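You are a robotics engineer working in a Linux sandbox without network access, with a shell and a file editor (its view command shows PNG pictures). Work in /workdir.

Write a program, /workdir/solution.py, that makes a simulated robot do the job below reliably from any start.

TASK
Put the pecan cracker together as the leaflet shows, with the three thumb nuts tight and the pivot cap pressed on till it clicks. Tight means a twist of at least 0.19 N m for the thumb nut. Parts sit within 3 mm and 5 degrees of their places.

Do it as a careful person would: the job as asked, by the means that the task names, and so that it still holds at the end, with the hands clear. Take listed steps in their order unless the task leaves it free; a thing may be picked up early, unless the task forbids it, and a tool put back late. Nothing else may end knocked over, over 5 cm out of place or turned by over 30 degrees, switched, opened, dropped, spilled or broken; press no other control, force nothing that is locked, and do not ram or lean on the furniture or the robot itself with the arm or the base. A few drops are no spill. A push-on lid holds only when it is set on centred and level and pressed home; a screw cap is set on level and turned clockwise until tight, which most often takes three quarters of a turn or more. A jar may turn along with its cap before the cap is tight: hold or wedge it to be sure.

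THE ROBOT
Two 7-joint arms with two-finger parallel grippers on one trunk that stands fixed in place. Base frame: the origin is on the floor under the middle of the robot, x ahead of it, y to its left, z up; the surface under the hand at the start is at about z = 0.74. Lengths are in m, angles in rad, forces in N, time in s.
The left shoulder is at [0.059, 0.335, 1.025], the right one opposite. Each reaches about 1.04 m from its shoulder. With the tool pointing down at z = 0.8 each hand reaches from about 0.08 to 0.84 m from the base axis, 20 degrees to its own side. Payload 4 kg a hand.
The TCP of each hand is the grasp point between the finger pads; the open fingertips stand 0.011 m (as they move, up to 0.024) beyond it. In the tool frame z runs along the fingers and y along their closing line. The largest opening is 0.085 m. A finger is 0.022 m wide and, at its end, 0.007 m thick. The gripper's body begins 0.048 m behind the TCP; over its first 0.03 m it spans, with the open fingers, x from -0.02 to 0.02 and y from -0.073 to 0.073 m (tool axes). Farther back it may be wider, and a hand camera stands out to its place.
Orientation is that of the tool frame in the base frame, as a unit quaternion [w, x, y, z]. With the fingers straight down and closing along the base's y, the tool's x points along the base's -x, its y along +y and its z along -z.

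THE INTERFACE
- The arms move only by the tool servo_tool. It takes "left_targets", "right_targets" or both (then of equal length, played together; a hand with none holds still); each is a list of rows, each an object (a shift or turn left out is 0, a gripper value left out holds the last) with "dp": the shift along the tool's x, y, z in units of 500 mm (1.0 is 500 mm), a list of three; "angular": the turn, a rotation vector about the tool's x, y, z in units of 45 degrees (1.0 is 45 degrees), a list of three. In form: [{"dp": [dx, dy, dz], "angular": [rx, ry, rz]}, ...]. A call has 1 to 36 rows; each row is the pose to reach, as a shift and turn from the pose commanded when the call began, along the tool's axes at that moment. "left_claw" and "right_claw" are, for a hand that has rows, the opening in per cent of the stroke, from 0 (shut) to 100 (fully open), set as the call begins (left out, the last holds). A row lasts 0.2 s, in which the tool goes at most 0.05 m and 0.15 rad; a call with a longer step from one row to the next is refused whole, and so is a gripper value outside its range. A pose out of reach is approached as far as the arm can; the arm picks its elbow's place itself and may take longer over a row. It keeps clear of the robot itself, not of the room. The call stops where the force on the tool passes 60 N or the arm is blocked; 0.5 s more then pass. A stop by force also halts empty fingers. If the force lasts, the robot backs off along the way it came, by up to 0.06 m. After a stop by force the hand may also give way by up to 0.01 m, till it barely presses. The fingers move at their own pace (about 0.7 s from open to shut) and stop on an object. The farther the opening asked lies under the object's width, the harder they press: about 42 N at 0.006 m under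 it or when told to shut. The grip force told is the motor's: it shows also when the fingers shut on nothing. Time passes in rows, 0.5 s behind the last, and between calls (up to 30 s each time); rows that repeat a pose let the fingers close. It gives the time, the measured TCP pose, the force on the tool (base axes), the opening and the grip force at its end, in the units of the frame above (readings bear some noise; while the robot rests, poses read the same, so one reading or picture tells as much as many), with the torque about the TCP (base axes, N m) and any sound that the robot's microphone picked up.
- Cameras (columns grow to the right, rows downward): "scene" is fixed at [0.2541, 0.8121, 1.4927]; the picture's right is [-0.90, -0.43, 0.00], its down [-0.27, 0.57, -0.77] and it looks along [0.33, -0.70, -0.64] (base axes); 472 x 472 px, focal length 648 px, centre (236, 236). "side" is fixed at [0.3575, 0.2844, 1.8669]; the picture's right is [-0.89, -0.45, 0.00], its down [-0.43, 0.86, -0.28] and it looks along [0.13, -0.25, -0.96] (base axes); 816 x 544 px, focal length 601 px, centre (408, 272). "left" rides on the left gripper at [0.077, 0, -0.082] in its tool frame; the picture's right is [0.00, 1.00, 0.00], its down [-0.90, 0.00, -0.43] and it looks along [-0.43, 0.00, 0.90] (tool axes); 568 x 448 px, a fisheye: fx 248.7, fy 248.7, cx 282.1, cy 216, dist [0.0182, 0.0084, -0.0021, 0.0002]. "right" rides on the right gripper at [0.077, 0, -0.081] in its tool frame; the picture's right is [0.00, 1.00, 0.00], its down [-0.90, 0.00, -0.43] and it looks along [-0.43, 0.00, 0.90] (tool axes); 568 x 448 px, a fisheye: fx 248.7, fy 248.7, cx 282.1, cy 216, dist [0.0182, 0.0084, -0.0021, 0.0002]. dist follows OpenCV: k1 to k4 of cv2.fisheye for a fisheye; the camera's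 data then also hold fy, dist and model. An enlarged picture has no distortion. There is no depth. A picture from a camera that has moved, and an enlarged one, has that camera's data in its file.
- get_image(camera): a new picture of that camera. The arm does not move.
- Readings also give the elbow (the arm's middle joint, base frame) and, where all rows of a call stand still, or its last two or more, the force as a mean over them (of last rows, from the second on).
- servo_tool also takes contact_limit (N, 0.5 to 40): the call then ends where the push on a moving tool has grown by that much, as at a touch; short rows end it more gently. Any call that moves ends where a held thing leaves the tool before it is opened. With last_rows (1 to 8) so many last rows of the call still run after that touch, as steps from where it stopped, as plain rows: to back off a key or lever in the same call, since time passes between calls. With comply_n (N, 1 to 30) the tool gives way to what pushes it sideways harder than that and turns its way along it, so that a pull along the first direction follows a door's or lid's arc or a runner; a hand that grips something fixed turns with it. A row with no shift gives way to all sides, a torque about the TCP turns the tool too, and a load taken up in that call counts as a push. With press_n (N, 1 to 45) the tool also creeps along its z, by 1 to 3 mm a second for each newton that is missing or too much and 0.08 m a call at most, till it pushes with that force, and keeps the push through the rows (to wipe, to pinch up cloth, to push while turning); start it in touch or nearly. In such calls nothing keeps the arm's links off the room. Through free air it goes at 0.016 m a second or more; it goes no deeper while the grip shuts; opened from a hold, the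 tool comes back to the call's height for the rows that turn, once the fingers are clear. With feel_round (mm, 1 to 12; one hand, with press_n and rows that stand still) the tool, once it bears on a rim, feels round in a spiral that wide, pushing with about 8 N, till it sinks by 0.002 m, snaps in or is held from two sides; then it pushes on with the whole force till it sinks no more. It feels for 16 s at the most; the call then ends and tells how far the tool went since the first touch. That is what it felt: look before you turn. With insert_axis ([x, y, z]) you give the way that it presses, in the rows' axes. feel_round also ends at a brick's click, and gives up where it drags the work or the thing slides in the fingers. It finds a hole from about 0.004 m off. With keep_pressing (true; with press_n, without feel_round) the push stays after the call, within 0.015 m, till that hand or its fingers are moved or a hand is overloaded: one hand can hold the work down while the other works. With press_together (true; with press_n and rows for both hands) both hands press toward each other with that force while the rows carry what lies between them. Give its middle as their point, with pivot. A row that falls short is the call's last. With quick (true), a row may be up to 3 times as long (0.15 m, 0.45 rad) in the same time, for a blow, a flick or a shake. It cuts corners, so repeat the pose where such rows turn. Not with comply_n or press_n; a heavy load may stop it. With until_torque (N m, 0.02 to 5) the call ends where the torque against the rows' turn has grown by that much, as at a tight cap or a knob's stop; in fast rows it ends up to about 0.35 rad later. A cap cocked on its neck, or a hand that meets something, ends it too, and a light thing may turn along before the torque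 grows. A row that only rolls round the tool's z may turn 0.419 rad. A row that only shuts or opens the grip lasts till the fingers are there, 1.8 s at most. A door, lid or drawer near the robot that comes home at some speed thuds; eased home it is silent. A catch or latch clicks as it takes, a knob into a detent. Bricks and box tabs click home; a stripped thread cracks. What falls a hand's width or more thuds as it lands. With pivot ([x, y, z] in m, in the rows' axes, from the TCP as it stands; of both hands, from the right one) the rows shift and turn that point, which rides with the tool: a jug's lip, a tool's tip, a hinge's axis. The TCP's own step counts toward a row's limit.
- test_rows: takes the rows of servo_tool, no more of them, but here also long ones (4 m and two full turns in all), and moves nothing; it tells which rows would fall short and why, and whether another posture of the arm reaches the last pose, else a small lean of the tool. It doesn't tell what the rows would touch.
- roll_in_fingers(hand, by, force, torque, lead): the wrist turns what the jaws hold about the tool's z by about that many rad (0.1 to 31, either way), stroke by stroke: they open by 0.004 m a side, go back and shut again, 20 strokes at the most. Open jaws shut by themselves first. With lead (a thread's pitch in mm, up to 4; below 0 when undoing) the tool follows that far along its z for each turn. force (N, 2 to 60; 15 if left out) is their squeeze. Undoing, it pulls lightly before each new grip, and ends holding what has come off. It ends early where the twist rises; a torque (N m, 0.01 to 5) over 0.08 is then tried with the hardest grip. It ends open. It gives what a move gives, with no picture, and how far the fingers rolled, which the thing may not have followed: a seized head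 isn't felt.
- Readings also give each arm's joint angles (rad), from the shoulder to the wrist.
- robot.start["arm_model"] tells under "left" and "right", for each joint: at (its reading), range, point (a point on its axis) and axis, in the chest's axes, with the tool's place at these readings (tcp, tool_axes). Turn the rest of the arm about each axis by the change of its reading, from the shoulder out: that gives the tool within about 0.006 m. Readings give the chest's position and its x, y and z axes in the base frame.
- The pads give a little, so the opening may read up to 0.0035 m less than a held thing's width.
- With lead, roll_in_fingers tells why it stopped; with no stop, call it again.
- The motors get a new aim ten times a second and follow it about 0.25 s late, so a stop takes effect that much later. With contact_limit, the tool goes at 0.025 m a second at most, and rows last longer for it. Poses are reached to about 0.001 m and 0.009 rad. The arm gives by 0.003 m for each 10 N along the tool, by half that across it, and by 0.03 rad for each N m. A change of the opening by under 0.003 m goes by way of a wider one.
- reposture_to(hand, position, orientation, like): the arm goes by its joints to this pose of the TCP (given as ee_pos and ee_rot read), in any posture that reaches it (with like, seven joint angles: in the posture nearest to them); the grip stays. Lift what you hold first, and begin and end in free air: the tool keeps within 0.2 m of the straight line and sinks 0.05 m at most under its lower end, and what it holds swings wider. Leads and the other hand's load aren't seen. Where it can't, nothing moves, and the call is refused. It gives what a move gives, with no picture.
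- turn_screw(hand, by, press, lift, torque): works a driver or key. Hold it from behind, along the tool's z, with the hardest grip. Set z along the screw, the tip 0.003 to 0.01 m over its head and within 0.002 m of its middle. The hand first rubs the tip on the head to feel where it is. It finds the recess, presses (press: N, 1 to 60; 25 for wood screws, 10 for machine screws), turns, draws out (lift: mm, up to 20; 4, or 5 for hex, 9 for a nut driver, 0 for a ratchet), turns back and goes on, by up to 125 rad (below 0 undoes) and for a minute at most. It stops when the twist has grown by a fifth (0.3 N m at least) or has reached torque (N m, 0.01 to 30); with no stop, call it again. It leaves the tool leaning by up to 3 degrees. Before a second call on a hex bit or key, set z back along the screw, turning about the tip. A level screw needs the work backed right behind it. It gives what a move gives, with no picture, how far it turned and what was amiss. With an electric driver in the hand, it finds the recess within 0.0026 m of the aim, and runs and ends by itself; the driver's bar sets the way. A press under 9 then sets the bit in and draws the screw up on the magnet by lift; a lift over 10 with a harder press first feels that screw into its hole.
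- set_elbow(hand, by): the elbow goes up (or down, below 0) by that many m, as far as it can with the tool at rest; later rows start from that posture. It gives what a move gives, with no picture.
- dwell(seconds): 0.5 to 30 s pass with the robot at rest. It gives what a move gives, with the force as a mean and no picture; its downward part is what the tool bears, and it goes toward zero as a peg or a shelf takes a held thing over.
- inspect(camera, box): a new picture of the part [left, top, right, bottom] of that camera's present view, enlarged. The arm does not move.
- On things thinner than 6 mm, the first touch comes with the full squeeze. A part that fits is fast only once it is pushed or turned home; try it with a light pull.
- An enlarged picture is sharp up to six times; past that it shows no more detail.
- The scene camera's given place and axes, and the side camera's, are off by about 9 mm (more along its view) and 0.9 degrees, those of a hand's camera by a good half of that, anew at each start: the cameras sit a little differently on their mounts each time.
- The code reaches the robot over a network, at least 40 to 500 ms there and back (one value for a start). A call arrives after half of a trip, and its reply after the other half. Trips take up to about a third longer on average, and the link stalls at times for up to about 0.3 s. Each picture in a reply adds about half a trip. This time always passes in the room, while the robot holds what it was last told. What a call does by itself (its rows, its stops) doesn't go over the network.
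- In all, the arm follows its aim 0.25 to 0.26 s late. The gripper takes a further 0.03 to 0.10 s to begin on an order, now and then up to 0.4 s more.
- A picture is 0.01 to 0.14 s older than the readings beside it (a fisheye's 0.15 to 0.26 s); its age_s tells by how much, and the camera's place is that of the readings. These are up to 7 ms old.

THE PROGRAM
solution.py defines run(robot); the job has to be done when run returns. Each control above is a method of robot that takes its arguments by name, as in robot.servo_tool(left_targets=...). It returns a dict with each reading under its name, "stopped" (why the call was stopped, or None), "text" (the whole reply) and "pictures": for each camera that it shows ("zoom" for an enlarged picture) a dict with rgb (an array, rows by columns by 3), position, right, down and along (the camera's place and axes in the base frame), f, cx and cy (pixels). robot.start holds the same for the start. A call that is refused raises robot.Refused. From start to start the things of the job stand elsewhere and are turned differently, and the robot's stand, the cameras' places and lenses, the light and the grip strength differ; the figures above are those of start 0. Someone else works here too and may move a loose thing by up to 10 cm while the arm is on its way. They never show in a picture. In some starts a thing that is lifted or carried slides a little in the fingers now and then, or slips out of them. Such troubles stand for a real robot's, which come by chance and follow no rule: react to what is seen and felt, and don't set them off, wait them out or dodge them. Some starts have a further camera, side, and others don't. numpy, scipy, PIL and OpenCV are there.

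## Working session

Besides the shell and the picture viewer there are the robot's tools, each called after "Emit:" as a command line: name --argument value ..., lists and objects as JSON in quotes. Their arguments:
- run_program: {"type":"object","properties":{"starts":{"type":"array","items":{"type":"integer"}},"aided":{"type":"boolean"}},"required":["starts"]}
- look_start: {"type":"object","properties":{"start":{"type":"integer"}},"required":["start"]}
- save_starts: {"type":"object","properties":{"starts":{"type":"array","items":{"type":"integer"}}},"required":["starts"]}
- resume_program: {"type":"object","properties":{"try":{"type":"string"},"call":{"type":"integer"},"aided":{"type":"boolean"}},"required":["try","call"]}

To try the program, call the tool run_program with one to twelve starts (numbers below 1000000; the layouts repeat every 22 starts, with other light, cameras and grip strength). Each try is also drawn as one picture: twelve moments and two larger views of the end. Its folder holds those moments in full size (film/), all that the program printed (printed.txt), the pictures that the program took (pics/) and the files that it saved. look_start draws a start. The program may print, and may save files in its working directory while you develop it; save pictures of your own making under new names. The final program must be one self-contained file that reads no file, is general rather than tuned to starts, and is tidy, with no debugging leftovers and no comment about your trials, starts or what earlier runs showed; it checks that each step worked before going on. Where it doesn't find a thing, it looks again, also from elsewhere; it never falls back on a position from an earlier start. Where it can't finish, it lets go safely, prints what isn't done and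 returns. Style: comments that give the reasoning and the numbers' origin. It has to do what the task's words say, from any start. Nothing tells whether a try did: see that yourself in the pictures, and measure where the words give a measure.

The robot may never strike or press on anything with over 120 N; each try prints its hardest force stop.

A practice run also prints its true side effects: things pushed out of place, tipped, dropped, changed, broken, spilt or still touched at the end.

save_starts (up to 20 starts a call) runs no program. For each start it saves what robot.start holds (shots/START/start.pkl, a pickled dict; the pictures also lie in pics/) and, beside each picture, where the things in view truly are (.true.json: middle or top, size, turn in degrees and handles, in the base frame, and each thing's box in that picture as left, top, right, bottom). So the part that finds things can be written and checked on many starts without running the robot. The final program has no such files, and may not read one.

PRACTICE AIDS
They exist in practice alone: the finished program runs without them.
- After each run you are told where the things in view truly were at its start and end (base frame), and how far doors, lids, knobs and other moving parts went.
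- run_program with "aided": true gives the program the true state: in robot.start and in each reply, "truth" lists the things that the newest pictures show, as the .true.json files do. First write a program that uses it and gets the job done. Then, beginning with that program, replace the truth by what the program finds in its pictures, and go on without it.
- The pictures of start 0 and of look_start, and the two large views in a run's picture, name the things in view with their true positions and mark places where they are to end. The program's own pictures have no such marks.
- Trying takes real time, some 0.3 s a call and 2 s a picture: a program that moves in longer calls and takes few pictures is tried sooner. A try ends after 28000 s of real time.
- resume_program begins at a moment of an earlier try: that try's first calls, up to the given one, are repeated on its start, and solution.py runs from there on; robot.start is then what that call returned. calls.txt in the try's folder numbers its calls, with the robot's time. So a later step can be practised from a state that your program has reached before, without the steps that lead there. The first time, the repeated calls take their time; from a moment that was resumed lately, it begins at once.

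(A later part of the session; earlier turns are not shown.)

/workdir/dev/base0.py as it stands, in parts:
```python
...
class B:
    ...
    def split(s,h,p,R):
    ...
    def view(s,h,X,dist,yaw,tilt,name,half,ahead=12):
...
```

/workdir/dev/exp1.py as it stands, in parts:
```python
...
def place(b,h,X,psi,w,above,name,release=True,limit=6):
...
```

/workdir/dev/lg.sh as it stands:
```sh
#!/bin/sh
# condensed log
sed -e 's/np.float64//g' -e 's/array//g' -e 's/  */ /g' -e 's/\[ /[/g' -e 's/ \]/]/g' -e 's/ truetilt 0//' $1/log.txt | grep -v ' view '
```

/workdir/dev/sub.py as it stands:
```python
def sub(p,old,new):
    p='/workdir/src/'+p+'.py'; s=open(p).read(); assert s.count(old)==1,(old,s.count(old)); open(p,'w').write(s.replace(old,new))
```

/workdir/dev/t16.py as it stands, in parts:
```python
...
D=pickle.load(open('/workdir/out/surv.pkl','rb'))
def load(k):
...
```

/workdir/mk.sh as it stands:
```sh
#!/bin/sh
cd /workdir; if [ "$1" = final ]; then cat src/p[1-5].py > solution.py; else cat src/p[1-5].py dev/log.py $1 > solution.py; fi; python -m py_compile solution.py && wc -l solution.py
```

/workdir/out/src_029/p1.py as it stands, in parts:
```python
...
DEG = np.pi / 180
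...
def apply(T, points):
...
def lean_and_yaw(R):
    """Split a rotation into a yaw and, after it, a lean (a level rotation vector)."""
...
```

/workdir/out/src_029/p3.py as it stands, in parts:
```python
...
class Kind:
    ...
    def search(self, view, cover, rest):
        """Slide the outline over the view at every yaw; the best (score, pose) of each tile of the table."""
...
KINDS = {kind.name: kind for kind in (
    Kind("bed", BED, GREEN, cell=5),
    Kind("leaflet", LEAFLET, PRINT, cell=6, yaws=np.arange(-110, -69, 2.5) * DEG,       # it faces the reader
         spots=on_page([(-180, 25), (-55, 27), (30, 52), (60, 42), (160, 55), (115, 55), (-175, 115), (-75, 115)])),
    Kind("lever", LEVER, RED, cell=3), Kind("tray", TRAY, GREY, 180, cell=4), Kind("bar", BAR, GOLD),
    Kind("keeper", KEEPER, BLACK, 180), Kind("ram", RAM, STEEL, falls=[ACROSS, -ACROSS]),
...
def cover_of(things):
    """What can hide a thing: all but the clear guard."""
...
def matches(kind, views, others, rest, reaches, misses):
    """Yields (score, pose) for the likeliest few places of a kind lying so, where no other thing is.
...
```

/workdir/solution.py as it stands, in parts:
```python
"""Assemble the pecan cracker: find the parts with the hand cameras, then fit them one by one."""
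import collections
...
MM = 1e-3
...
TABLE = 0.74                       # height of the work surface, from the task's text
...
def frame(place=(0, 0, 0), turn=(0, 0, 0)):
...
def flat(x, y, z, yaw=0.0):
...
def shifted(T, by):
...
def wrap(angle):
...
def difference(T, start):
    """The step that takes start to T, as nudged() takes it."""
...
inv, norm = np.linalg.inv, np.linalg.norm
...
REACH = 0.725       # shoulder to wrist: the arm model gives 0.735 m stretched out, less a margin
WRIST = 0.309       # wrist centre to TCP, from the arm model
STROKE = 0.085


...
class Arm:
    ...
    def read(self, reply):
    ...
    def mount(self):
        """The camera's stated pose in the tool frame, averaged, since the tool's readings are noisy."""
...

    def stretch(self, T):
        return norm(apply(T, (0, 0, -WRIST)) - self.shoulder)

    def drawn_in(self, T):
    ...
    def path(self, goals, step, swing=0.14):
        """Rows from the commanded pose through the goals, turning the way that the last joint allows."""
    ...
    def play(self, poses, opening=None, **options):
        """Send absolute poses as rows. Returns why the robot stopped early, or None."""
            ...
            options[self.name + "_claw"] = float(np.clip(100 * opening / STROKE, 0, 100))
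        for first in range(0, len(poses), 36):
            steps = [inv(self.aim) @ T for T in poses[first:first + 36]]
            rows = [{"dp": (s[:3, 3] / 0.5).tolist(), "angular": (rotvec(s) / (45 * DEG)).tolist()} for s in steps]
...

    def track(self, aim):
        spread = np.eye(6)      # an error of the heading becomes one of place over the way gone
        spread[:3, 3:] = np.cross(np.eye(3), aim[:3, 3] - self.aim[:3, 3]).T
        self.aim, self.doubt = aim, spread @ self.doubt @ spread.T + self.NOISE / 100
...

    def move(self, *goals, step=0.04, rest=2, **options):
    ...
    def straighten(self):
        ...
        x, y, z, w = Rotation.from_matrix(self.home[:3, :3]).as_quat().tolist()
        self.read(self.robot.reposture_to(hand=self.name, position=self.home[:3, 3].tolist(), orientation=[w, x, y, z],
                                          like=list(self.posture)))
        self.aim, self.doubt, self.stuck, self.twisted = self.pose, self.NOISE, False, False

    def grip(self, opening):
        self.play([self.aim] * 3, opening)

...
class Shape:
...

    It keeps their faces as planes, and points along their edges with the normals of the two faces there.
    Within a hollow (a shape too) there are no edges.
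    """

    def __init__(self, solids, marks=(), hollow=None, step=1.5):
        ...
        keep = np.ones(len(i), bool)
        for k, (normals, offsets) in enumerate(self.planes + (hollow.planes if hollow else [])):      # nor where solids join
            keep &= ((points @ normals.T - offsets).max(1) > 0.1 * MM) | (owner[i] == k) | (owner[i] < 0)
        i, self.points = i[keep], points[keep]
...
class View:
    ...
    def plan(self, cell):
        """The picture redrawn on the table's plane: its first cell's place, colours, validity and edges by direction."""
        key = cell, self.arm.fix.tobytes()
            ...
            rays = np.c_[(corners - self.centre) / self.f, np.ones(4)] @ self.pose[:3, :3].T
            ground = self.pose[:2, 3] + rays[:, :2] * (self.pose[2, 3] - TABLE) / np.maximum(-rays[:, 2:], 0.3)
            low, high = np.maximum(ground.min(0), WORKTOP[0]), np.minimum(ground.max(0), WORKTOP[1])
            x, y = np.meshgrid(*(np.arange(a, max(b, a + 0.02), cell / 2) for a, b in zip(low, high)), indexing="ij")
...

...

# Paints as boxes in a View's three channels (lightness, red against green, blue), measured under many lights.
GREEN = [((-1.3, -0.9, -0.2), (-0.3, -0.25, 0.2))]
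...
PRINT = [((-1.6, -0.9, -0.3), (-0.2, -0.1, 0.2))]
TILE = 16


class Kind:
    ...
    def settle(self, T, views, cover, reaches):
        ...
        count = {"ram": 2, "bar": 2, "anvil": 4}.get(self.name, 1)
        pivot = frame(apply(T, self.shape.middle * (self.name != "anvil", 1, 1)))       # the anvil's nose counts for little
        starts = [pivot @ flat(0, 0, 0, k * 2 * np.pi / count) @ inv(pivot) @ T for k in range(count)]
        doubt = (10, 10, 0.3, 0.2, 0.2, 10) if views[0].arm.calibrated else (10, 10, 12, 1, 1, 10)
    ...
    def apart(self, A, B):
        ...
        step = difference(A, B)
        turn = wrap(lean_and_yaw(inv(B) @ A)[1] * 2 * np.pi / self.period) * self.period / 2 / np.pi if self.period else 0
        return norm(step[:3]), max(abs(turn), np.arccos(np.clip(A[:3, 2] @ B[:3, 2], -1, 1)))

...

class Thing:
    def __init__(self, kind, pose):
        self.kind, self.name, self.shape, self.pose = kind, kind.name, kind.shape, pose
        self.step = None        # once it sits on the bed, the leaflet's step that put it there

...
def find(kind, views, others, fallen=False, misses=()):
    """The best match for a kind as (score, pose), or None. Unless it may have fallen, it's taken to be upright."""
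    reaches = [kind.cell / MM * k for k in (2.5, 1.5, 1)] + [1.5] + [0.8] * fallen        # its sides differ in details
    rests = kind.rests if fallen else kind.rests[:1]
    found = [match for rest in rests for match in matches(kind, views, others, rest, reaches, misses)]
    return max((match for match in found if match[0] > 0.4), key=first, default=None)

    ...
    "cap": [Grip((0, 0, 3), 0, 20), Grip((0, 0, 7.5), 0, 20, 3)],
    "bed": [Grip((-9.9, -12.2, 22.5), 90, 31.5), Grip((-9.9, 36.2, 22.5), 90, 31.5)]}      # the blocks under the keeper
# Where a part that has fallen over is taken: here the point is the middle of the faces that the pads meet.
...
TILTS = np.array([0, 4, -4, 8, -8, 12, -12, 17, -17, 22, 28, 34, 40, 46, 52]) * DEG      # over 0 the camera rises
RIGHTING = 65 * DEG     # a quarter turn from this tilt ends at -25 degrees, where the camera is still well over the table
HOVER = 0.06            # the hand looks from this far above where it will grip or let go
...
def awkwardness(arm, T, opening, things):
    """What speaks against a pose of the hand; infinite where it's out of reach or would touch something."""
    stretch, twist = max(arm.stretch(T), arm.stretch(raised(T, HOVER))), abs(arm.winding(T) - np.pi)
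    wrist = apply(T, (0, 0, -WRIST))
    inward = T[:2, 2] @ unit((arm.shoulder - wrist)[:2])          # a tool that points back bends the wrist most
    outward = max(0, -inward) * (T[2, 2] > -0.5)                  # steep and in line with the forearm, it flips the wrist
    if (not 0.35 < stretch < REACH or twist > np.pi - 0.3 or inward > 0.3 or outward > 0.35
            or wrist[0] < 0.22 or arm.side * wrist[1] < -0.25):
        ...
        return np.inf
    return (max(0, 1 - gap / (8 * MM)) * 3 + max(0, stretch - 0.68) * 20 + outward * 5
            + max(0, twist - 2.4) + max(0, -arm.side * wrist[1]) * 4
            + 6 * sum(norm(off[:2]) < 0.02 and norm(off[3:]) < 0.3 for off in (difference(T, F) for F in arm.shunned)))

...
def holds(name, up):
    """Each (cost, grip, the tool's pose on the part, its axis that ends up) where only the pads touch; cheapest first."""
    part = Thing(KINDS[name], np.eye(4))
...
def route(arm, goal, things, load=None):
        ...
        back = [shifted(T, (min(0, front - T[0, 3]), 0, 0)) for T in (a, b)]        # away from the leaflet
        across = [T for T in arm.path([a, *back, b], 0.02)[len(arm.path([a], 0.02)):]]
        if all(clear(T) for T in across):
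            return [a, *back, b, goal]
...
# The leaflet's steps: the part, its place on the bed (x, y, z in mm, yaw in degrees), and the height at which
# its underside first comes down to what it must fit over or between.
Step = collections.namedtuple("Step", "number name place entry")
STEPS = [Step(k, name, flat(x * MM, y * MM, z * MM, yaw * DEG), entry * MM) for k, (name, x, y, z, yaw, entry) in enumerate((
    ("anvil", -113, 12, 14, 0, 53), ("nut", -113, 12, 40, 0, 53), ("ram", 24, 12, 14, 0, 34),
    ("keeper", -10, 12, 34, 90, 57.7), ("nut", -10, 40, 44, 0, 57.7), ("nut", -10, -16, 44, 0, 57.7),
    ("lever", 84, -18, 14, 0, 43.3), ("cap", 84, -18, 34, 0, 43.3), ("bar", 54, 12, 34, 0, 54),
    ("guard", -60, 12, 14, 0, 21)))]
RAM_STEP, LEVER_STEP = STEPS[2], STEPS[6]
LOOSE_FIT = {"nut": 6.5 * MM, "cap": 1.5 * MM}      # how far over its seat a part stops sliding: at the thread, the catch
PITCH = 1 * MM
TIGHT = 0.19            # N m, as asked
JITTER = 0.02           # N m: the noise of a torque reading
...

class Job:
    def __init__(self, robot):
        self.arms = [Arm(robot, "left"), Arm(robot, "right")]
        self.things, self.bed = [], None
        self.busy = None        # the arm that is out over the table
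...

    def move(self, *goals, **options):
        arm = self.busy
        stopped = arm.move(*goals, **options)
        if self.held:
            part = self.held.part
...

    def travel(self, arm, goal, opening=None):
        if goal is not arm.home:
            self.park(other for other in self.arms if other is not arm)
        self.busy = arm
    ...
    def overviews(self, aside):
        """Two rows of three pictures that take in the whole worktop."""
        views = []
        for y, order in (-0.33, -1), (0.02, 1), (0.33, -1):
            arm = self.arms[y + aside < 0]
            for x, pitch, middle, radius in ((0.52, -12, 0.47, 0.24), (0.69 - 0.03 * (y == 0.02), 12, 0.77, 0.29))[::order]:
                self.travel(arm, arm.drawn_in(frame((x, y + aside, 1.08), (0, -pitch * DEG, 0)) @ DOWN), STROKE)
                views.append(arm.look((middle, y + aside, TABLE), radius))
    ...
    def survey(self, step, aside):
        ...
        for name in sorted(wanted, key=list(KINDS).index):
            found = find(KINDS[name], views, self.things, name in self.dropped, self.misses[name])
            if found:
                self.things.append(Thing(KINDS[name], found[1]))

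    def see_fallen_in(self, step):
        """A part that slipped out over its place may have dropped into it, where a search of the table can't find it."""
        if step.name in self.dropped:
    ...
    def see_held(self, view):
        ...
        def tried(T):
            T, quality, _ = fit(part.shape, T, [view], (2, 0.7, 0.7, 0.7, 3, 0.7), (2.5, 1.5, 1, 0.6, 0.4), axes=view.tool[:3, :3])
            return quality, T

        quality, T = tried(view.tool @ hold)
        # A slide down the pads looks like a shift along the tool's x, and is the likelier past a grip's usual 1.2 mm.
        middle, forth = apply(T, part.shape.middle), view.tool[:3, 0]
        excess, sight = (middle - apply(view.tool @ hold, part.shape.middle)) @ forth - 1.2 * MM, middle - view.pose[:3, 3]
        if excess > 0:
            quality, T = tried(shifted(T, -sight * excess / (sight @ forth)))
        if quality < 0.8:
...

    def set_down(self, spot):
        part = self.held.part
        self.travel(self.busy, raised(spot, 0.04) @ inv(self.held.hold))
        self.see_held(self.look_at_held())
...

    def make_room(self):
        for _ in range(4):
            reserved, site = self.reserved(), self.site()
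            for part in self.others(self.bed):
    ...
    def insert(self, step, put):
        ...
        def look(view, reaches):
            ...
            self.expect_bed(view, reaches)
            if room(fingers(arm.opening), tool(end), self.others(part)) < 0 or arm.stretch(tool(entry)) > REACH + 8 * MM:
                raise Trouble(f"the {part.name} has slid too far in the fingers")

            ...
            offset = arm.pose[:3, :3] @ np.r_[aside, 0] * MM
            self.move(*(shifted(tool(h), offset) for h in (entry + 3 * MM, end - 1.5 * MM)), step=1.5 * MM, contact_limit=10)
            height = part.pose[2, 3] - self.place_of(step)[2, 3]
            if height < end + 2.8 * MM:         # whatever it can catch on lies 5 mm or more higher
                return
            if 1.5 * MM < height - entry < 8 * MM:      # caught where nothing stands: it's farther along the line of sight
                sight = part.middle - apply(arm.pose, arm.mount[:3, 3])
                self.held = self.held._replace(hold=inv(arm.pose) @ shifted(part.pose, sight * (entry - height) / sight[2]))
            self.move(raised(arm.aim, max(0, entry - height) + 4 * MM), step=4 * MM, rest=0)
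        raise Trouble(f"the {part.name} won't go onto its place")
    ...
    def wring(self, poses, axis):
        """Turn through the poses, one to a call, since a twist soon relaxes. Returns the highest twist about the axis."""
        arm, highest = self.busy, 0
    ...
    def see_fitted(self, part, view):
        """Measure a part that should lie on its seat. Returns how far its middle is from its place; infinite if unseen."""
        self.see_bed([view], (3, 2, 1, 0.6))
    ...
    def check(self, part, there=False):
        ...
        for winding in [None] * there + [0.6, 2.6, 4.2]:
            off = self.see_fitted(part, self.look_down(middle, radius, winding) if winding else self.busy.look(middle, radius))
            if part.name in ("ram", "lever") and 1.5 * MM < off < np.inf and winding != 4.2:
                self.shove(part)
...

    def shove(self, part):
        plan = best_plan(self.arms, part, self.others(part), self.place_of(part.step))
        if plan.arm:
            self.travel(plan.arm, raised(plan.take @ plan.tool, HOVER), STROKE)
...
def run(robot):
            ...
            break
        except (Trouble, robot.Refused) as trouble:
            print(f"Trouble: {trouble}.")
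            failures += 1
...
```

```bash
cd /workdir; for r in 023_start236 025_start236; do dev/lg.sh runs/$r | grep -E 'find|fit#|SURVEY|CALIB|TROUBLE' | head -26 | cut -c1-170; echo; done; ls runs/023_start236 runs/023_start236/pics | head -20
```

```text
 0 SURVEY anvil call None
 22 find bed ('0.87', ([721.99, -111.58, 788.19]), '-97') err [-3.34 -6.84 18.18] yaw -1
 23 find bed None 
 24 find bed None 
 29 find bed ('0.90', ([716.27, -103.13, 775.84]), '-96') err [-9.57 1.9 5.81] yaw -0
 32 find bed None 
 32 find bed None 
 32 CALIBRATE left call 14
 45 fit#0 calibrate ? v [6, 7, 8] q 0.85 seen 2.10 moved [10. -2.89 0.] [0. -0.03 0.06] lean 0.0 
 49 fit#1 calibrate bed v [6, 7, 8] q 0.91 seen 5.09 moved [0.51 0.18 0.] [-0.08 0.04 0.24] lean 0.1 err [0.93 -0.82 0.] yaw -0
 49 CALIBRATE right call 20
 65 fit#2 calibrate ? v [9, 10, 11] q 0.77 seen 2.17 moved [-0.47 0.36 0.] [-0.03 0. -0.15] lean 0.0 
 70 fit#3 calibrate bed v [9, 10, 11] q 0.89 seen 5.23 moved [-0.07 0.12 0.] [-0.1 -0.04 0.08] lean 0.1 err [0.39 -0.34 0.] yaw -0
 82 find leaflet None 
 103 find lever ('0.83', ([525.57, -110.32, 759.75]), '175') err [0.61 -0.34 -0.26] yaw 0
 126 find tray ('0.64', ([572.15, -384.38, 744.43]), '102') err [1.15 0.62 -0.32] yaw 1
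 154 find bar ('0.92', ([520.38, -217.72, 745.37]), '-9') err [0.63 -0.76 0.47] yaw -0
 170 find keeper ('0.87', ([946.96, 146.21, 744.73]), '158') err [0.95 -0.79 -0.07] yaw -1
 214 find ram ('0.82', ([680.76, 312.82, 759.91]), '-176') err [0.91 -1.16 -0.2] yaw -0
 257 find anvil ('0.71', ([600.64, 51.49, 752.48]), '82') err [0.62 -0.55 -0.13] yaw -0
 263 find guard ('0.89', ([728.4 , 109.99, 759.99]), '127') err [1.42 -1. 0.14] yaw -0
 270 find nut ('0.92', ([820.85, -331.14, 747.64]), '1') err [-0.15 -0.14 0.07] yaw 0
 272 find nut ('0.97', ([691.41, -308.84, 747.56]), '2') err [0.41 0.16 -0.01] yaw 0
 274 find nut ('0.92', ([757.8 , -327.04, 747.61]), '0') err [-0.2 -0.04 0.03] yaw 0
 276 find cap ('0.95', ([555.06, -326.02, 751.68]), '1') err [0.05 -0.02 -0.04] yaw 0
 291 fit#4 see_loose anvil v [12] q 0.95 seen 0.23 moved [-0.42 -0.15 -0.09] [-0.08 0.03 0.05] lean 0.1 err [0.21 -0.7 -0.21] yaw -0

 0 SURVEY anvil call None
 31 find bed ('0.86', ([721.89, -111.48, 788.2]), '-97') err [-3.39 -6.74 18.18] yaw -1
 31 find bed None 
 31 find bed None 
 32 find bed ('0.89', ([716.3 , -103.09, 775.93]), '-96') err [-9.53 1.93 5.9] yaw -0
 33 find bed None 
 33 find bed None 
 33 CALIBRATE left call 14
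 49 fit#0 calibrate ? v [6, 7, 8] q 0.85 seen 2.12 moved [10.21 -2.38 0.] [0.01 -0.03 0.39] lean 0.0 
 50 fit#1 calibrate bed v [6, 7, 8] q 0.91 seen 5.10 moved [0.58 0.28 -0.] [-0.05 0.04 0.34] lean 0.0 err [1.26 -0.17 -0.] yaw 0
 50 CALIBRATE right call 20
 69 fit#2 calibrate ? v [9, 10, 11] q 0.76 seen 2.17 moved [-0.85 -0.29 0.] [-0.03 0. -0.54] lean 0.0 
 72 fit#3 calibrate bed v [9, 10, 11] q 0.89 seen 5.21 moved [-0.09 0.15 0.] [-0.11 -0.04 0.06] lean 0.1 err [0.32 -0.31 0.] yaw -0
 79 find leaflet ('0.73', ([973.71, -156.79, 872.4]), '-86') 
 88 find lever ('0.65', ([525.94, -110.5 , 759.51]), '175') err [1.06 -0.73 -0.24] yaw -0
 97 find tray ('0.62', ([572.43, -384.46, 744.4]), '102') err [1.43 0.53 -0.35] yaw 1
 115 find bar ('0.80', ([520.55, -217.61, 744.61]), '-9') err [0.79 -0.65 -0.29] yaw -0
 124 find keeper ('0.89', ([947.9 , 147.39, 744.66]), '159') err [1.9 0.39 -0.14] yaw -0
 153 find ram ('0.69', ([680.04, 313.3 , 760.13]), '-178') err [0.14 0.22 0.03] yaw -2
 184 find anvil ('0.61', ([601.02, 51.77, 752.46]), '81') err [0.93 -0.27 -0.14] yaw -1
 187 find guard ('0.79', ([729.33, 110.38, 759.94]), '127') err [2.35 -0.61 0.09] yaw -0
 193 find nut ('0.96', ([691.37, -308.99, 747.55]), '2') err [0.37 0.02 -0.03] yaw 0
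 195 find nut ('0.89', ([757.91, -326.95, 747.57]), '0') err [-0.09 0.05 -0.01] yaw 0
 197 find nut ('0.78', ([823.03, -331.03, 747.59]), '0') err [2.03 -0.03 0.02] yaw 0
 198 find cap ('0.94', ([555.19, -326.13, 751.66]), '1') err [0.18 -0.13 -0.07] yaw 0
 221 fit#4 see_loose anvil v [12] q 0.93 seen 0.23 moved [-0.55 -0.44 -0.11] [-0.06 0.02 1.15] lean 0.1 err [0.38 -0.71 -0.25] yaw 0

runs/023_start236:
log.txt
pics
printed.txt
solution.py

runs/023_start236/pics:
000_left.json
000_left.png
000_right.json
000_right.png
000_scene.json
000_scene.png
000_side.json
000_side.png
004_zoom.json
004_zoom.png
006_zoom.json
006_zoom.png
010_zoom.json
```

```bash
cd /workdir/dev; cat ../runs/023_start236/pics/004_zoom.json; echo; cat > t17.py <<'EOF'
from t16 import *
import json
V,things=load('025_start236'); K=KINDS['leaflet']; bed=things[0]
fs=sorted(glob.glob('/workdir/runs/023_start236/pics/*_zoom.png'))[:6]
W=[]
for f,v,R in zip(fs,V,D['025_start236'][0]):
    j=json.load(open(f[:-3]+'json')); p=dict(R['views'][0]); p.update({k:j[k] for k in('position','right','down','along','f','cx','cy') if k in j})
    w=View(dict(p,rgb=cv2.imread(f)[...,::-1]),v.arm); W.append(w)
for X in V,W:
    c=sorted((c for v in X for c in K.search(v,cover_of([bed]),K.rests[0])),key=first,reverse=True)
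    for s,T,e in c[:7]: print('%.2f'%s,apply(T,K.shape.middle)*1e3,'%.0f'%(lean_and_yaw(T)[1]/DEG),e,'gap %.1f'%(bed.gap(K.shape,T)*1e3))
    for s,T in matches(K,X,[bed],K.rests[0],[15,9,6,1.5],()): print('m %.2f'%s,apply(T,K.shape.middle)*1e3,lean_and_yaw(T)[1]/DEG)
EOF
OMP_NUM_THREADS=1 python t17.py
```

```text
{"position": [0.5977, -0.3301, 1.1452], "right": [0.0001, 1.0, -0.0011], "down": [0.795, 0.0006, 0.6065], "along": [0.6065, -0.0009, -0.795], "f": 323.4, "cx": 284.1, "cy": 424.4, "age_s": 0.212}
0.71 [ 976.93 -159.37  871.5 ] -85 [0.58 0.02 1.14] gap 66.4
0.64 [ 982.93 -159.37  871.5 ] -92 [0.58 0.02 1.14] gap 81.2
0.60 [ 970.53 -156.5   871.5 ] -85 [ 0.61 -0.33  1.13] gap 60.0
0.59 [ 982.93 -255.37  871.5 ] -85 [0.58 0.02 1.14] gap 72.4
0.55 [ 976.53 -156.5   871.5 ] -90 [ 0.61 -0.33  1.13] gap 83.9
0.52 [ 772.93 -159.37  871.5 ] -90 [0.58 0.02 1.14] gap -53.9
0.51 [970.53 -48.5  871.5 ] -85 [ 0.61 -0.33  1.13] gap 60.0
m 0.73 [ 973.71 -156.79  872.4 ] -85.50422803992011
m 0.38 [ 983.41 -257.42  871.57] -85.607904040335
m 0.33 [967.06 -48.79 871.18] -85.53383826978715
m 0.20 [ 990.54 -360.08  871.39] -86.1078035461652
m 0.09 [950.9  152.   871.49] -85.7173133393887
0.69 [ 976.73 -159.23  871.5 ] -85 [0.58 0.02 1.14] gap 66.2
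0.63 [ 982.73 -159.23  871.5 ] -92 [0.58 0.02 1.14] gap 81.0
0.61 [ 970.41 -156.5   871.5 ] -85 [ 0.61 -0.33  1.13] gap 59.8
0.60 [ 982.73 -255.23  871.5 ] -85 [0.58 0.02 1.14] gap 72.2
0.55 [ 976.41 -156.5   871.5 ] -90 [ 0.61 -0.33  1.13] gap 83.8
0.52 [ 772.73 -159.23  871.5 ] -90 [0.58 0.02 1.14] gap -54.1
0.49 [970.41 -54.5  871.5 ] -85 [ 0.61 -0.33  1.13] gap 59.8
m 0.72 [ 973.82 -156.88  872.25] -85.5183135627542
m 0.42 [ 983.44 -257.53  871.55] -85.5967569966809
m 0.36 [966.86 -53.74 871.62] -86.02800679631633
m 0.20 [ 988.78 -357.74  871.64] -85.97686336657009
m 0.05 [959.33 121.01 871.5 ] -94.98484188094048
```

```bash
cd /workdir/dev; cat > e_tmp.py <<'EOF'
from sub import sub
# ---- p1
sub('p1','''"""Assemble the pecan cracker: find the parts with the hand cameras, then fit them one by one."""''',
'''"""Assemble the pecan cracker in the leaflet's order.

The hand cameras look the table over, and each thing is found by laying its known outline on the pictures' edges.
A part is measured again just before it is taken, and once more in the fingers, in one picture with the bed, so that
the camera's own error drops out. It is then lowered by feel and checked: nuts by their twist, the cap by a light
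pull, the rest by eye. After any trouble the hand is cleared, the table is looked over anew and the step is repeated.
"""''')
sub('p1','''STROKE = 0.085
''','''STROKE = 0.085      # the largest opening
''')
sub('p1','''        for first in range(0, len(poses), 36):
            steps = [inv(self.aim) @ T for T in poses[first:first + 36]]''','''        for k in range(0, len(poses), 36):          # a call takes 36 rows
            steps = [inv(self.aim) @ T for T in poses[k:k + 36]]''')
sub('p1','''    def track(self, aim):
''','''    def track(self, aim):
        """One step of the filter: the pose just commanded, corrected by the reading."""
''')
sub('p1','''    def stretch(self, T):
        return''','''    def stretch(self, T):
        """The distance from shoulder to wrist with the tool at T."""
        return''')
sub('p1','''        self.read(self.robot.reposture_to(hand=self.name, position=self.home[:3, 3].tolist(), orientation=[w, x, y, z],
                                          like=list(self.posture)))''','''        self.read(self.robot.reposture_to(hand=self.name, position=self.home[:3, 3].tolist(),
                                          orientation=[w, x, y, z], like=list(self.posture)))''')
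sub('p1','''    def grip(self, opening):
        self.play([self.aim] * 3, opening)''','''    def grip(self, opening):
        self.play([self.aim] * 3, opening)      # three rows and the half second behind them outlast the fingers' 0.7 s''')
# ---- p2
sub('p2','''        for k, (normals, offsets) in enumerate(self.planes + (hollow.planes if hollow else [])):      # nor where solids join
''','''        for k, (normals, offsets) in enumerate(self.planes + (hollow.planes if hollow else [])):
''')
sub('p2','''    Within a hollow (a shape too) there are no edges.''','''    There are no edges where solids join, nor within a hollow (a shape too).''')
sub('p2','''            ground = self.pose[:2, 3] + rays[:, :2] * (self.pose[2, 3] - TABLE) / np.maximum(-rays[:, 2:], 0.3)
''','''            ground = self.pose[:2, 3] + rays[:, :2] * (self.pose[2, 3] - TABLE) / np.maximum(-rays[:, 2:], 0.3)
''')
sub('p2','''        """The picture redrawn on the table's plane: its first cell's place, colours, validity and edges by direction."""''',
'''        """The picture redrawn on the table's plane, in cells of that size.

        Returns the first cell's place, the colours, and 13 layers: edges in twelve directions, and what is in view.
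        """''')
# ---- p3
sub('p3','''        pivot = frame(apply(T, self.shape.middle * (self.name != "anvil", 1, 1)))       # the anvil's nose counts for little
''','''        pivot = frame(apply(T, self.shape.middle * (self.name != "anvil", 1, 1)))       # the anvil without its nose
''')
sub('p3','''        turn = wrap(lean_and_yaw(inv(B) @ A)[1] * 2 * np.pi / self.period) * self.period / 2 / np.pi if self.period else 0
''','''        count = 2 * np.pi / self.period if self.period else 0
        turn = wrap(lean_and_yaw(inv(B) @ A)[1] * count) / max(count, 1)
''')
sub('p3','''# Paints as boxes in a View's three channels (lightness, red against green, blue), measured under many lights.''',
'''# Paints as boxes in a View's three channels (lightness, red against green, blue), which count from the table's
# colour. They were measured on the parts, and are wide enough for shade, glare and colour cast.''')
sub('p3','''TILE = 16
''','''TILE = 16           # cells along a tile's side: within so few, the perspective can be taken as the same
''')
sub('p3','''class Thing:
''','''class Thing:
    """A thing of some kind, and where it is believed to be."""

''')
sub('p3','''    """The best match for a kind as (score, pose), or None. Unless it may have fallen, it's taken to be upright."""
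''','''    """The best match for a kind as (score, pose), or None. Unless it may have fallen, it's taken to be upright.

    A true match scores from about 0.55 up, so 0.4 leaves room for shade and for what hides it in part.
    """
''')
# ---- p4
sub('p4','''    "bed": [Grip((-9.9, -12.2, 22.5), 90, 31.5), Grip((-9.9, 36.2, 22.5), 90, 31.5)]}      # the blocks under the keeper''',
'''    "bed": [Grip((-9.9, y, 22.5), 90, 31.5) for y in (-12.2, 36.2)]}       # the two blocks under the keeper''')
sub('p4','''RIGHTING = 65 * DEG     # a quarter turn from this tilt ends at -25 degrees, where the camera is still well over the table''',
'''RIGHTING = 65 * DEG     # a quarter turn from this tilt ends at -25 degrees, with the camera well over the table''')
sub('p4','''    """What speaks against a pose of the hand; infinite where it's out of reach or would touch something."""
''','''    """What speaks against a pose of the hand; infinite where it's out of reach or would touch something.

    The limits follow from the arm model's joint ranges. Costs are in the unit of the grips': 1 for 5 degrees of tilt.
    """
''')
sub('p4','''    return (max(0, 1 - gap / (8 * MM)) * 3 + max(0, stretch - 0.68) * 20 + outward * 5
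            + max(0, twist - 2.4) + max(0, -arm.side * wrist[1]) * 4
            + 6 * sum(norm(off[:2]) < 0.02 and norm(off[3:]) < 0.3 for off in (difference(T, F) for F in arm.shunned)))''',
'''    tried = sum(norm(off[:2]) < 0.02 and norm(off[3:]) < 0.3 for off in (difference(T, F) for F in arm.shunned))
    return (max(0, 1 - gap / (8 * MM)) * 3 + max(0, stretch - 0.68) * 20 + outward * 5
            + max(0, twist - 2.4) + max(0, -arm.side * wrist[1]) * 4 + tried * 6)''')
sub('p4','''    """Each (cost, grip, the tool's pose on the part, its axis that ends up) where only the pads touch; cheapest first."""''',
'''    """Each (cost, grip, tool's pose on the part, its axis that ends up) where only the pads touch; cheapest first."""''')
sub('p4','''        across = [T for T in arm.path([a, *back, b], 0.02)[len(arm.path([a], 0.02)):]]
''','''        across = arm.path([a, *back, b], 0.02)[len(arm.path([a], 0.02)):]
''')
# ---- p5
sub('p5','''STEPS = [Step(k, name, flat(x * MM, y * MM, z * MM, yaw * DEG), entry * MM) for k, (name, x, y, z, yaw, entry) in enumerate((
    ("anvil", -113, 12, 14, 0, 53), ("nut", -113, 12, 40, 0, 53), ("ram", 24, 12, 14, 0, 34),
    ("keeper", -10, 12, 34, 90, 57.7), ("nut", -10, 40, 44, 0, 57.7), ("nut", -10, -16, 44, 0, 57.7),
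    ("lever", 84, -18, 14, 0, 43.3), ("cap", 84, -18, 34, 0, 43.3), ("bar", 54, 12, 34, 0, 54),
    ("guard", -60, 12, 14, 0, 21)))]
''','''ORDER = (("anvil", -113, 12, 14, 0, 53), ("nut", -113, 12, 40, 0, 53), ("ram", 24, 12, 14, 0, 34),
         ("keeper", -10, 12, 34, 90, 57.7), ("nut", -10, 40, 44, 0, 57.7), ("nut", -10, -16, 44, 0, 57.7),
         ("lever", 84, -18, 14, 0, 43.3), ("cap", 84, -18, 34, 0, 43.3), ("bar", 54, 12, 34, 0, 54),
         ("guard", -60, 12, 14, 0, 21))
STEPS = [Step(number, name, flat(x * MM, y * MM, z * MM, yaw * DEG), entry * MM)
         for number, (name, x, y, z, yaw, entry) in enumerate(ORDER)]
''')
sub('p5','''# its underside first comes down to what it must fit over or between.
Step = collections.namedtuple("Step", "number name place entry")
''','''# its underside first comes down to what it must fit over or between. Places follow from the bed's studs and guides.
Step = collections.namedtuple("Step", "number name place entry")
''')
sub('p5','''LOOSE_FIT = {"nut": 6.5 * MM, "cap": 1.5 * MM}      # how far over its seat a part stops sliding: at the thread, the catch
PITCH = 1 * MM
''','''LOOSE_FIT = {"nut": 6.5 * MM, "cap": 1.5 * MM}      # how far over its seat the thread or the catch stops a part
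PITCH = 1 * MM          # of the studs, which are M6
''')
sub('p5','''class Job:
    def __init__''','''class Job:
    """What is known of the table, and the steps of the work. One hand works at a time; the other waits at its home."""

    def __init__''')
sub('p5','''    def move(self, *goals, **options):
        arm = self.busy
''','''    def move(self, *goals, **options):
        """Move the busy hand, and watch that what it holds is still there."""
        arm = self.busy
''')
sub('p5','''    def travel(self, arm, goal, opening=None):
''','''    def travel(self, arm, goal, opening=None):
        """Bring a hand to a pose through free air, once the other one is out of the way."""
''')
sub('p5','''        """Two rows of three pictures that take in the whole worktop."""
        views = []
        for y, order in (-0.33, -1), (0.02, 1), (0.33, -1):
            arm = self.arms[y + aside < 0]
            for x, pitch, middle, radius in ((0.52, -12, 0.47, 0.24), (0.69 - 0.03 * (y == 0.02), 12, 0.77, 0.29))[::order]:
                self.travel''','''        """Two rows of three pictures that take in the whole worktop, all shifted that far aside."""
        views = []
        for y, far, order in (-0.33, 0.69, -1), (0.02, 0.66, 1), (0.33, 0.69, -1):
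            arm = self.arms[y + aside < 0]
            for x, pitch, middle, radius in ((0.52, -12, 0.47, 0.24), (far, 12, 0.77, 0.29))[::order]:
                self.travel''')
sub('p5','''            found = find(KINDS[name], views, self.things, name in self.dropped, self.misses[name])
            if found:''','''            found = find(KINDS[name], views, self.things, name in self.dropped, self.misses[name])
            if name == "leaflet" and not found:     # the hands must keep clear of it; parts are sought in their turn
                found = find(KINDS[name], views + self.overviews(aside + 0.06), self.things)
            if found:''')
sub('p5','''        """A part that slipped out over its place may have dropped into it, where a search of the table can't find it."""''',
'''        """A part that slipped out over its place may have dropped into it, where a search of the table misses it."""''')
sub('p5','''            T, quality, _ = fit(part.shape, T, [view], (2, 0.7, 0.7, 0.7, 3, 0.7), (2.5, 1.5, 1, 0.6, 0.4), axes=view.tool[:3, :3])
''','''            T, quality, _ = fit(part.shape, T, [view], (2, 0.7, 0.7, 0.7, 3, 0.7), (2.5, 1.5, 1, 0.6, 0.4),
                                axes=view.tool[:3, :3])
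''')
sub('p5','''        middle, forth = apply(T, part.shape.middle), view.tool[:3, 0]
        excess, sight = (middle - apply(view.tool @ hold, part.shape.middle)) @ forth - 1.2 * MM, middle - view.pose[:3, 3]
''','''        middle, forth = apply(T, part.shape.middle), view.tool[:3, 0]
        sight = middle - view.pose[:3, 3]
        excess = (middle - apply(view.tool @ hold, part.shape.middle)) @ forth - 1.2 * MM
''')
sub('p5','''            if room(fingers(arm.opening), tool(end), self.others(part)) < 0 or arm.stretch(tool(entry)) > REACH + 8 * MM:
''','''            touches = room(fingers(arm.opening), tool(end), self.others(part)) < 0
            if touches or arm.stretch(tool(entry)) > REACH + 8 * MM:
''')
sub('p5','''            self.move(*(shifted(tool(h), offset) for h in (entry + 3 * MM, end - 1.5 * MM)), step=1.5 * MM, contact_limit=10)
''','''            way = [shifted(tool(height), offset) for height in (entry + 3 * MM, end - 1.5 * MM)]
            self.move(*way, step=1.5 * MM, contact_limit=10)
''')
sub('p5','''            if 1.5 * MM < height - entry < 8 * MM:      # caught where nothing stands: it's farther along the line of sight
                sight = part.middle - apply(arm.pose, arm.mount[:3, 3])
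                self.held = self.held._replace(hold=inv(arm.pose) @ shifted(part.pose, sight * (entry - height) / sight[2]))
''','''            if 1.5 * MM < height - entry < 8 * MM:      # nothing stands that high: it's farther along the line of sight
                sight = part.middle - apply(arm.pose, arm.mount[:3, 3])
                felt = shifted(part.pose, sight * (entry - height) / sight[2])
                self.held = self.held._replace(hold=inv(arm.pose) @ felt)
''')
sub('p5','''        """Turn through the poses, one to a call, since a twist soon relaxes. Returns the highest twist about the axis."""''',
'''        """Turn through the poses, one to a call, as a twist soon relaxes. Returns the highest twist about the axis."""''')
sub('p5','''        """Measure a part that should lie on its seat. Returns how far its middle is from its place; infinite if unseen."""''',
'''        """Measure a part on its seat. Returns how far its middle is from its place; infinite if it's askew or gone."""''')
sub('p5','''            off = self.see_fitted(part, self.look_down(middle, radius, winding) if winding else self.busy.look(middle, radius))
''','''            view = self.look_down(middle, radius, winding) if winding else self.busy.look(middle, radius)
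            off = self.see_fitted(part, view)
''')
sub('p5','''    def shove(self, part):
''','''    def shove(self, part):
        """Take hold of a part on its seat and slide it to its place."""
''')
sub('p5','''    def set_down(self, spot):
''','''    def set_down(self, spot):
        """Lay the held part on a free spot, ending on a light touch."""
''')
sub('p5','''    def make_room(self):
''','''    def make_room(self):
        """Clear loose parts from where the lever's handle will be, and draw the bed back if the leaflet is there."""
''')
sub('p5','''        except (Trouble, robot.Refused) as trouble:
''','''        except (Trouble, robot.Refused, ValueError, cv2.error) as trouble:      # the last two: a useless picture
''')
EOF
python e_tmp.py; rm e_tmp.py; cd ..; ./mk.sh final; awk 'length>120{print FILENAME":"FNR": "length": "$0}' solution.py; python - <<'EOF'
import ast,re,collections
src=open('/workdir/solution.py').read(); t=ast.parse(src)
names=collections.Counter()
for n in ast.walk(t):
    if isinstance(n,ast.Name) and isinstance(n.ctx,ast.Load): names[n.id]+=1
    if isinstance(n,ast.Attribute) and isinstance(n.ctx,ast.Load): names[n.attr]+=1
for n in ast.walk(t):
    if isinstance(n,(ast.FunctionDef,ast.ClassDef)) and not names[n.name] and n.name not in('run','__init__'): print('unused def',n.name)
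    if isinstance(n,ast.Attribute) and isinstance(n.ctx,ast.Store) and not names[n.attr]: print('unused attr',n.attr)
    if isinstance(n,ast.Name) and isinstance(n.ctx,ast.Store) and not names[n.id] and n.id!='_': print('unused name',n.id)
    if isinstance(n,ast.FunctionDef):
        loads={x.id for x in ast.walk(n) if isinstance(x,ast.Name) and isinstance(x.ctx,ast.Load)}
        for x in ast.walk(n):
            if isinstance(x,ast.Name) and isinstance(x.ctx,ast.Store) and x.id not in loads and x.id!='_': print('unused local',n.name,x.id)
        for a in n.args.args:
            if a.arg not in loads and a.arg!='self': print('unused arg',n.name,a.arg)
print([l for l in src.split('\n') if re.search(r'\b(trial|start \d|earlier run|debug|TODO)\b',l,re.I)])
EOF
```

```text
1524 solution.py
solution.py:823: 122:     outward = max(0, -inward) * (T[2, 2] > -0.5)                  # steep and in line with the forearm, it flips the wrist
[]
```

```bash
cd /workdir/dev; cat > e_tmp.py <<'EOF'
from sub import sub
sub('p4','''    inward = T[:2, 2] @ unit((arm.shoulder - wrist)[:2])          # a tool that points back bends the wrist most
    outward = max(0, -inward) * (T[2, 2] > -0.5)                  # steep and in line with the forearm, it flips the wrist
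''','''    inward = T[:2, 2] @ unit((arm.shoulder - wrist)[:2])    # a tool that points back bends the wrist most
    outward = max(0, -inward) * (T[2, 2] > -0.5)            # steep and in line with the forearm, it flips the wrist
''')
EOF
python e_tmp.py; rm e_tmp.py; cd ..; ./mk.sh final; awk 'length>120' solution.py; cd dev; OMP_NUM_THREADS=1 python t8.py 0 7; OMP_NUM_THREADS=1 python t5.py 3 16; cd ..; cp solution.py out/final_030.py
```

```text
1524 solution.py
0 | anv l0/0(0.0)> r0/0(2.3) | nut r0/0(2.2) | ram l2/4(5.4)> l0/0(2.3) | kee l1/0(2.6) | nut l0/0(2.1) | nut r0/0(1.9) | lev r1/8(3.4)> l0/8(4.6) | cap r0/4(3.2) | bar l0/0(1.7) | gua l0/0(0.0) t=14
7 | anv l0/0(1.3) | nut l0/0(1.2) | ram l0/0(2.2) | kee l0/17(4.2)> l1/0(2.6) | nut r0/8(3.8) | nut r0/4(2.8) | lev BED [-43.  -7.  20.] l1/0(0.0) 0.4s r0/28(6.5)> l0/0(2.5) | cap l0/4(3.8) | bar l0/0(0.5) | gua l0/0(0.4) t=8
Traceback (most recent call last):
  File "/workdir/dev/t5.py", line 3, in <module>
    arms,V=csurvey(n); t0=time.time(); TR=tposes(n); things=[]; o='%d'%n
           ~~~~~~~^^^
  File "/workdir/dev/off.py", line 38, in csurvey
    arms,V=survey(n); C=pickle.load(open('/workdir/out/cal.pkl','rb'))[n]
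           ~~~~~~^^^
  File "/workdir/dev/off.py", line 18, in survey
    def survey(n): return load_views(pickle.load(open(glob.glob(f'/workdir/runs/*_start{n}/survey.pkl')[0],'rb')))
                                                      ~~~~~~~~~~~~~~~~~~~~~~~~~~~~~~~~~~~~~~~~~~~~~~~~~^^^
IndexError: list index out of range
```

```bash
cd /workdir/dev; cat > t18.py <<'EOF'
from t16 import *
for k in list(D)[::2]:
    V,things=load(k); bar=[t for t in things if t.name=='bar'][0]
    f=find(KINDS['bar'],V,[t for t in things if t.name in('bed','leaflet','lever','tray')])
    print(k[9:],'%.2f %.1fmm'%(f[0],norm(apply(f[1],BAR.middle)-bar.middle)*1e3),end='; ')
EOF
OMP_NUM_THREADS=1 python t18.py
```

```text
220 0.94 0.0mm; 228 0.96 0.0mm; 237 0.84 0.1mm; 309 0.92 0.2mm; 312 0.57 1.5mm; 315 0.79 0.1mm; 318 0.90 0.1mm; 320 0.86 0.0mm; 322 0.86 0.2mm; 315 0.86 0.1mm; 328 0.91 0.2mm; 337 0.83 0.4mm; 314 0.85 0.2mm; 336 0.81 0.2mm; 358 0.90 0.1mm; 380 0.88 0.2mm; 
```

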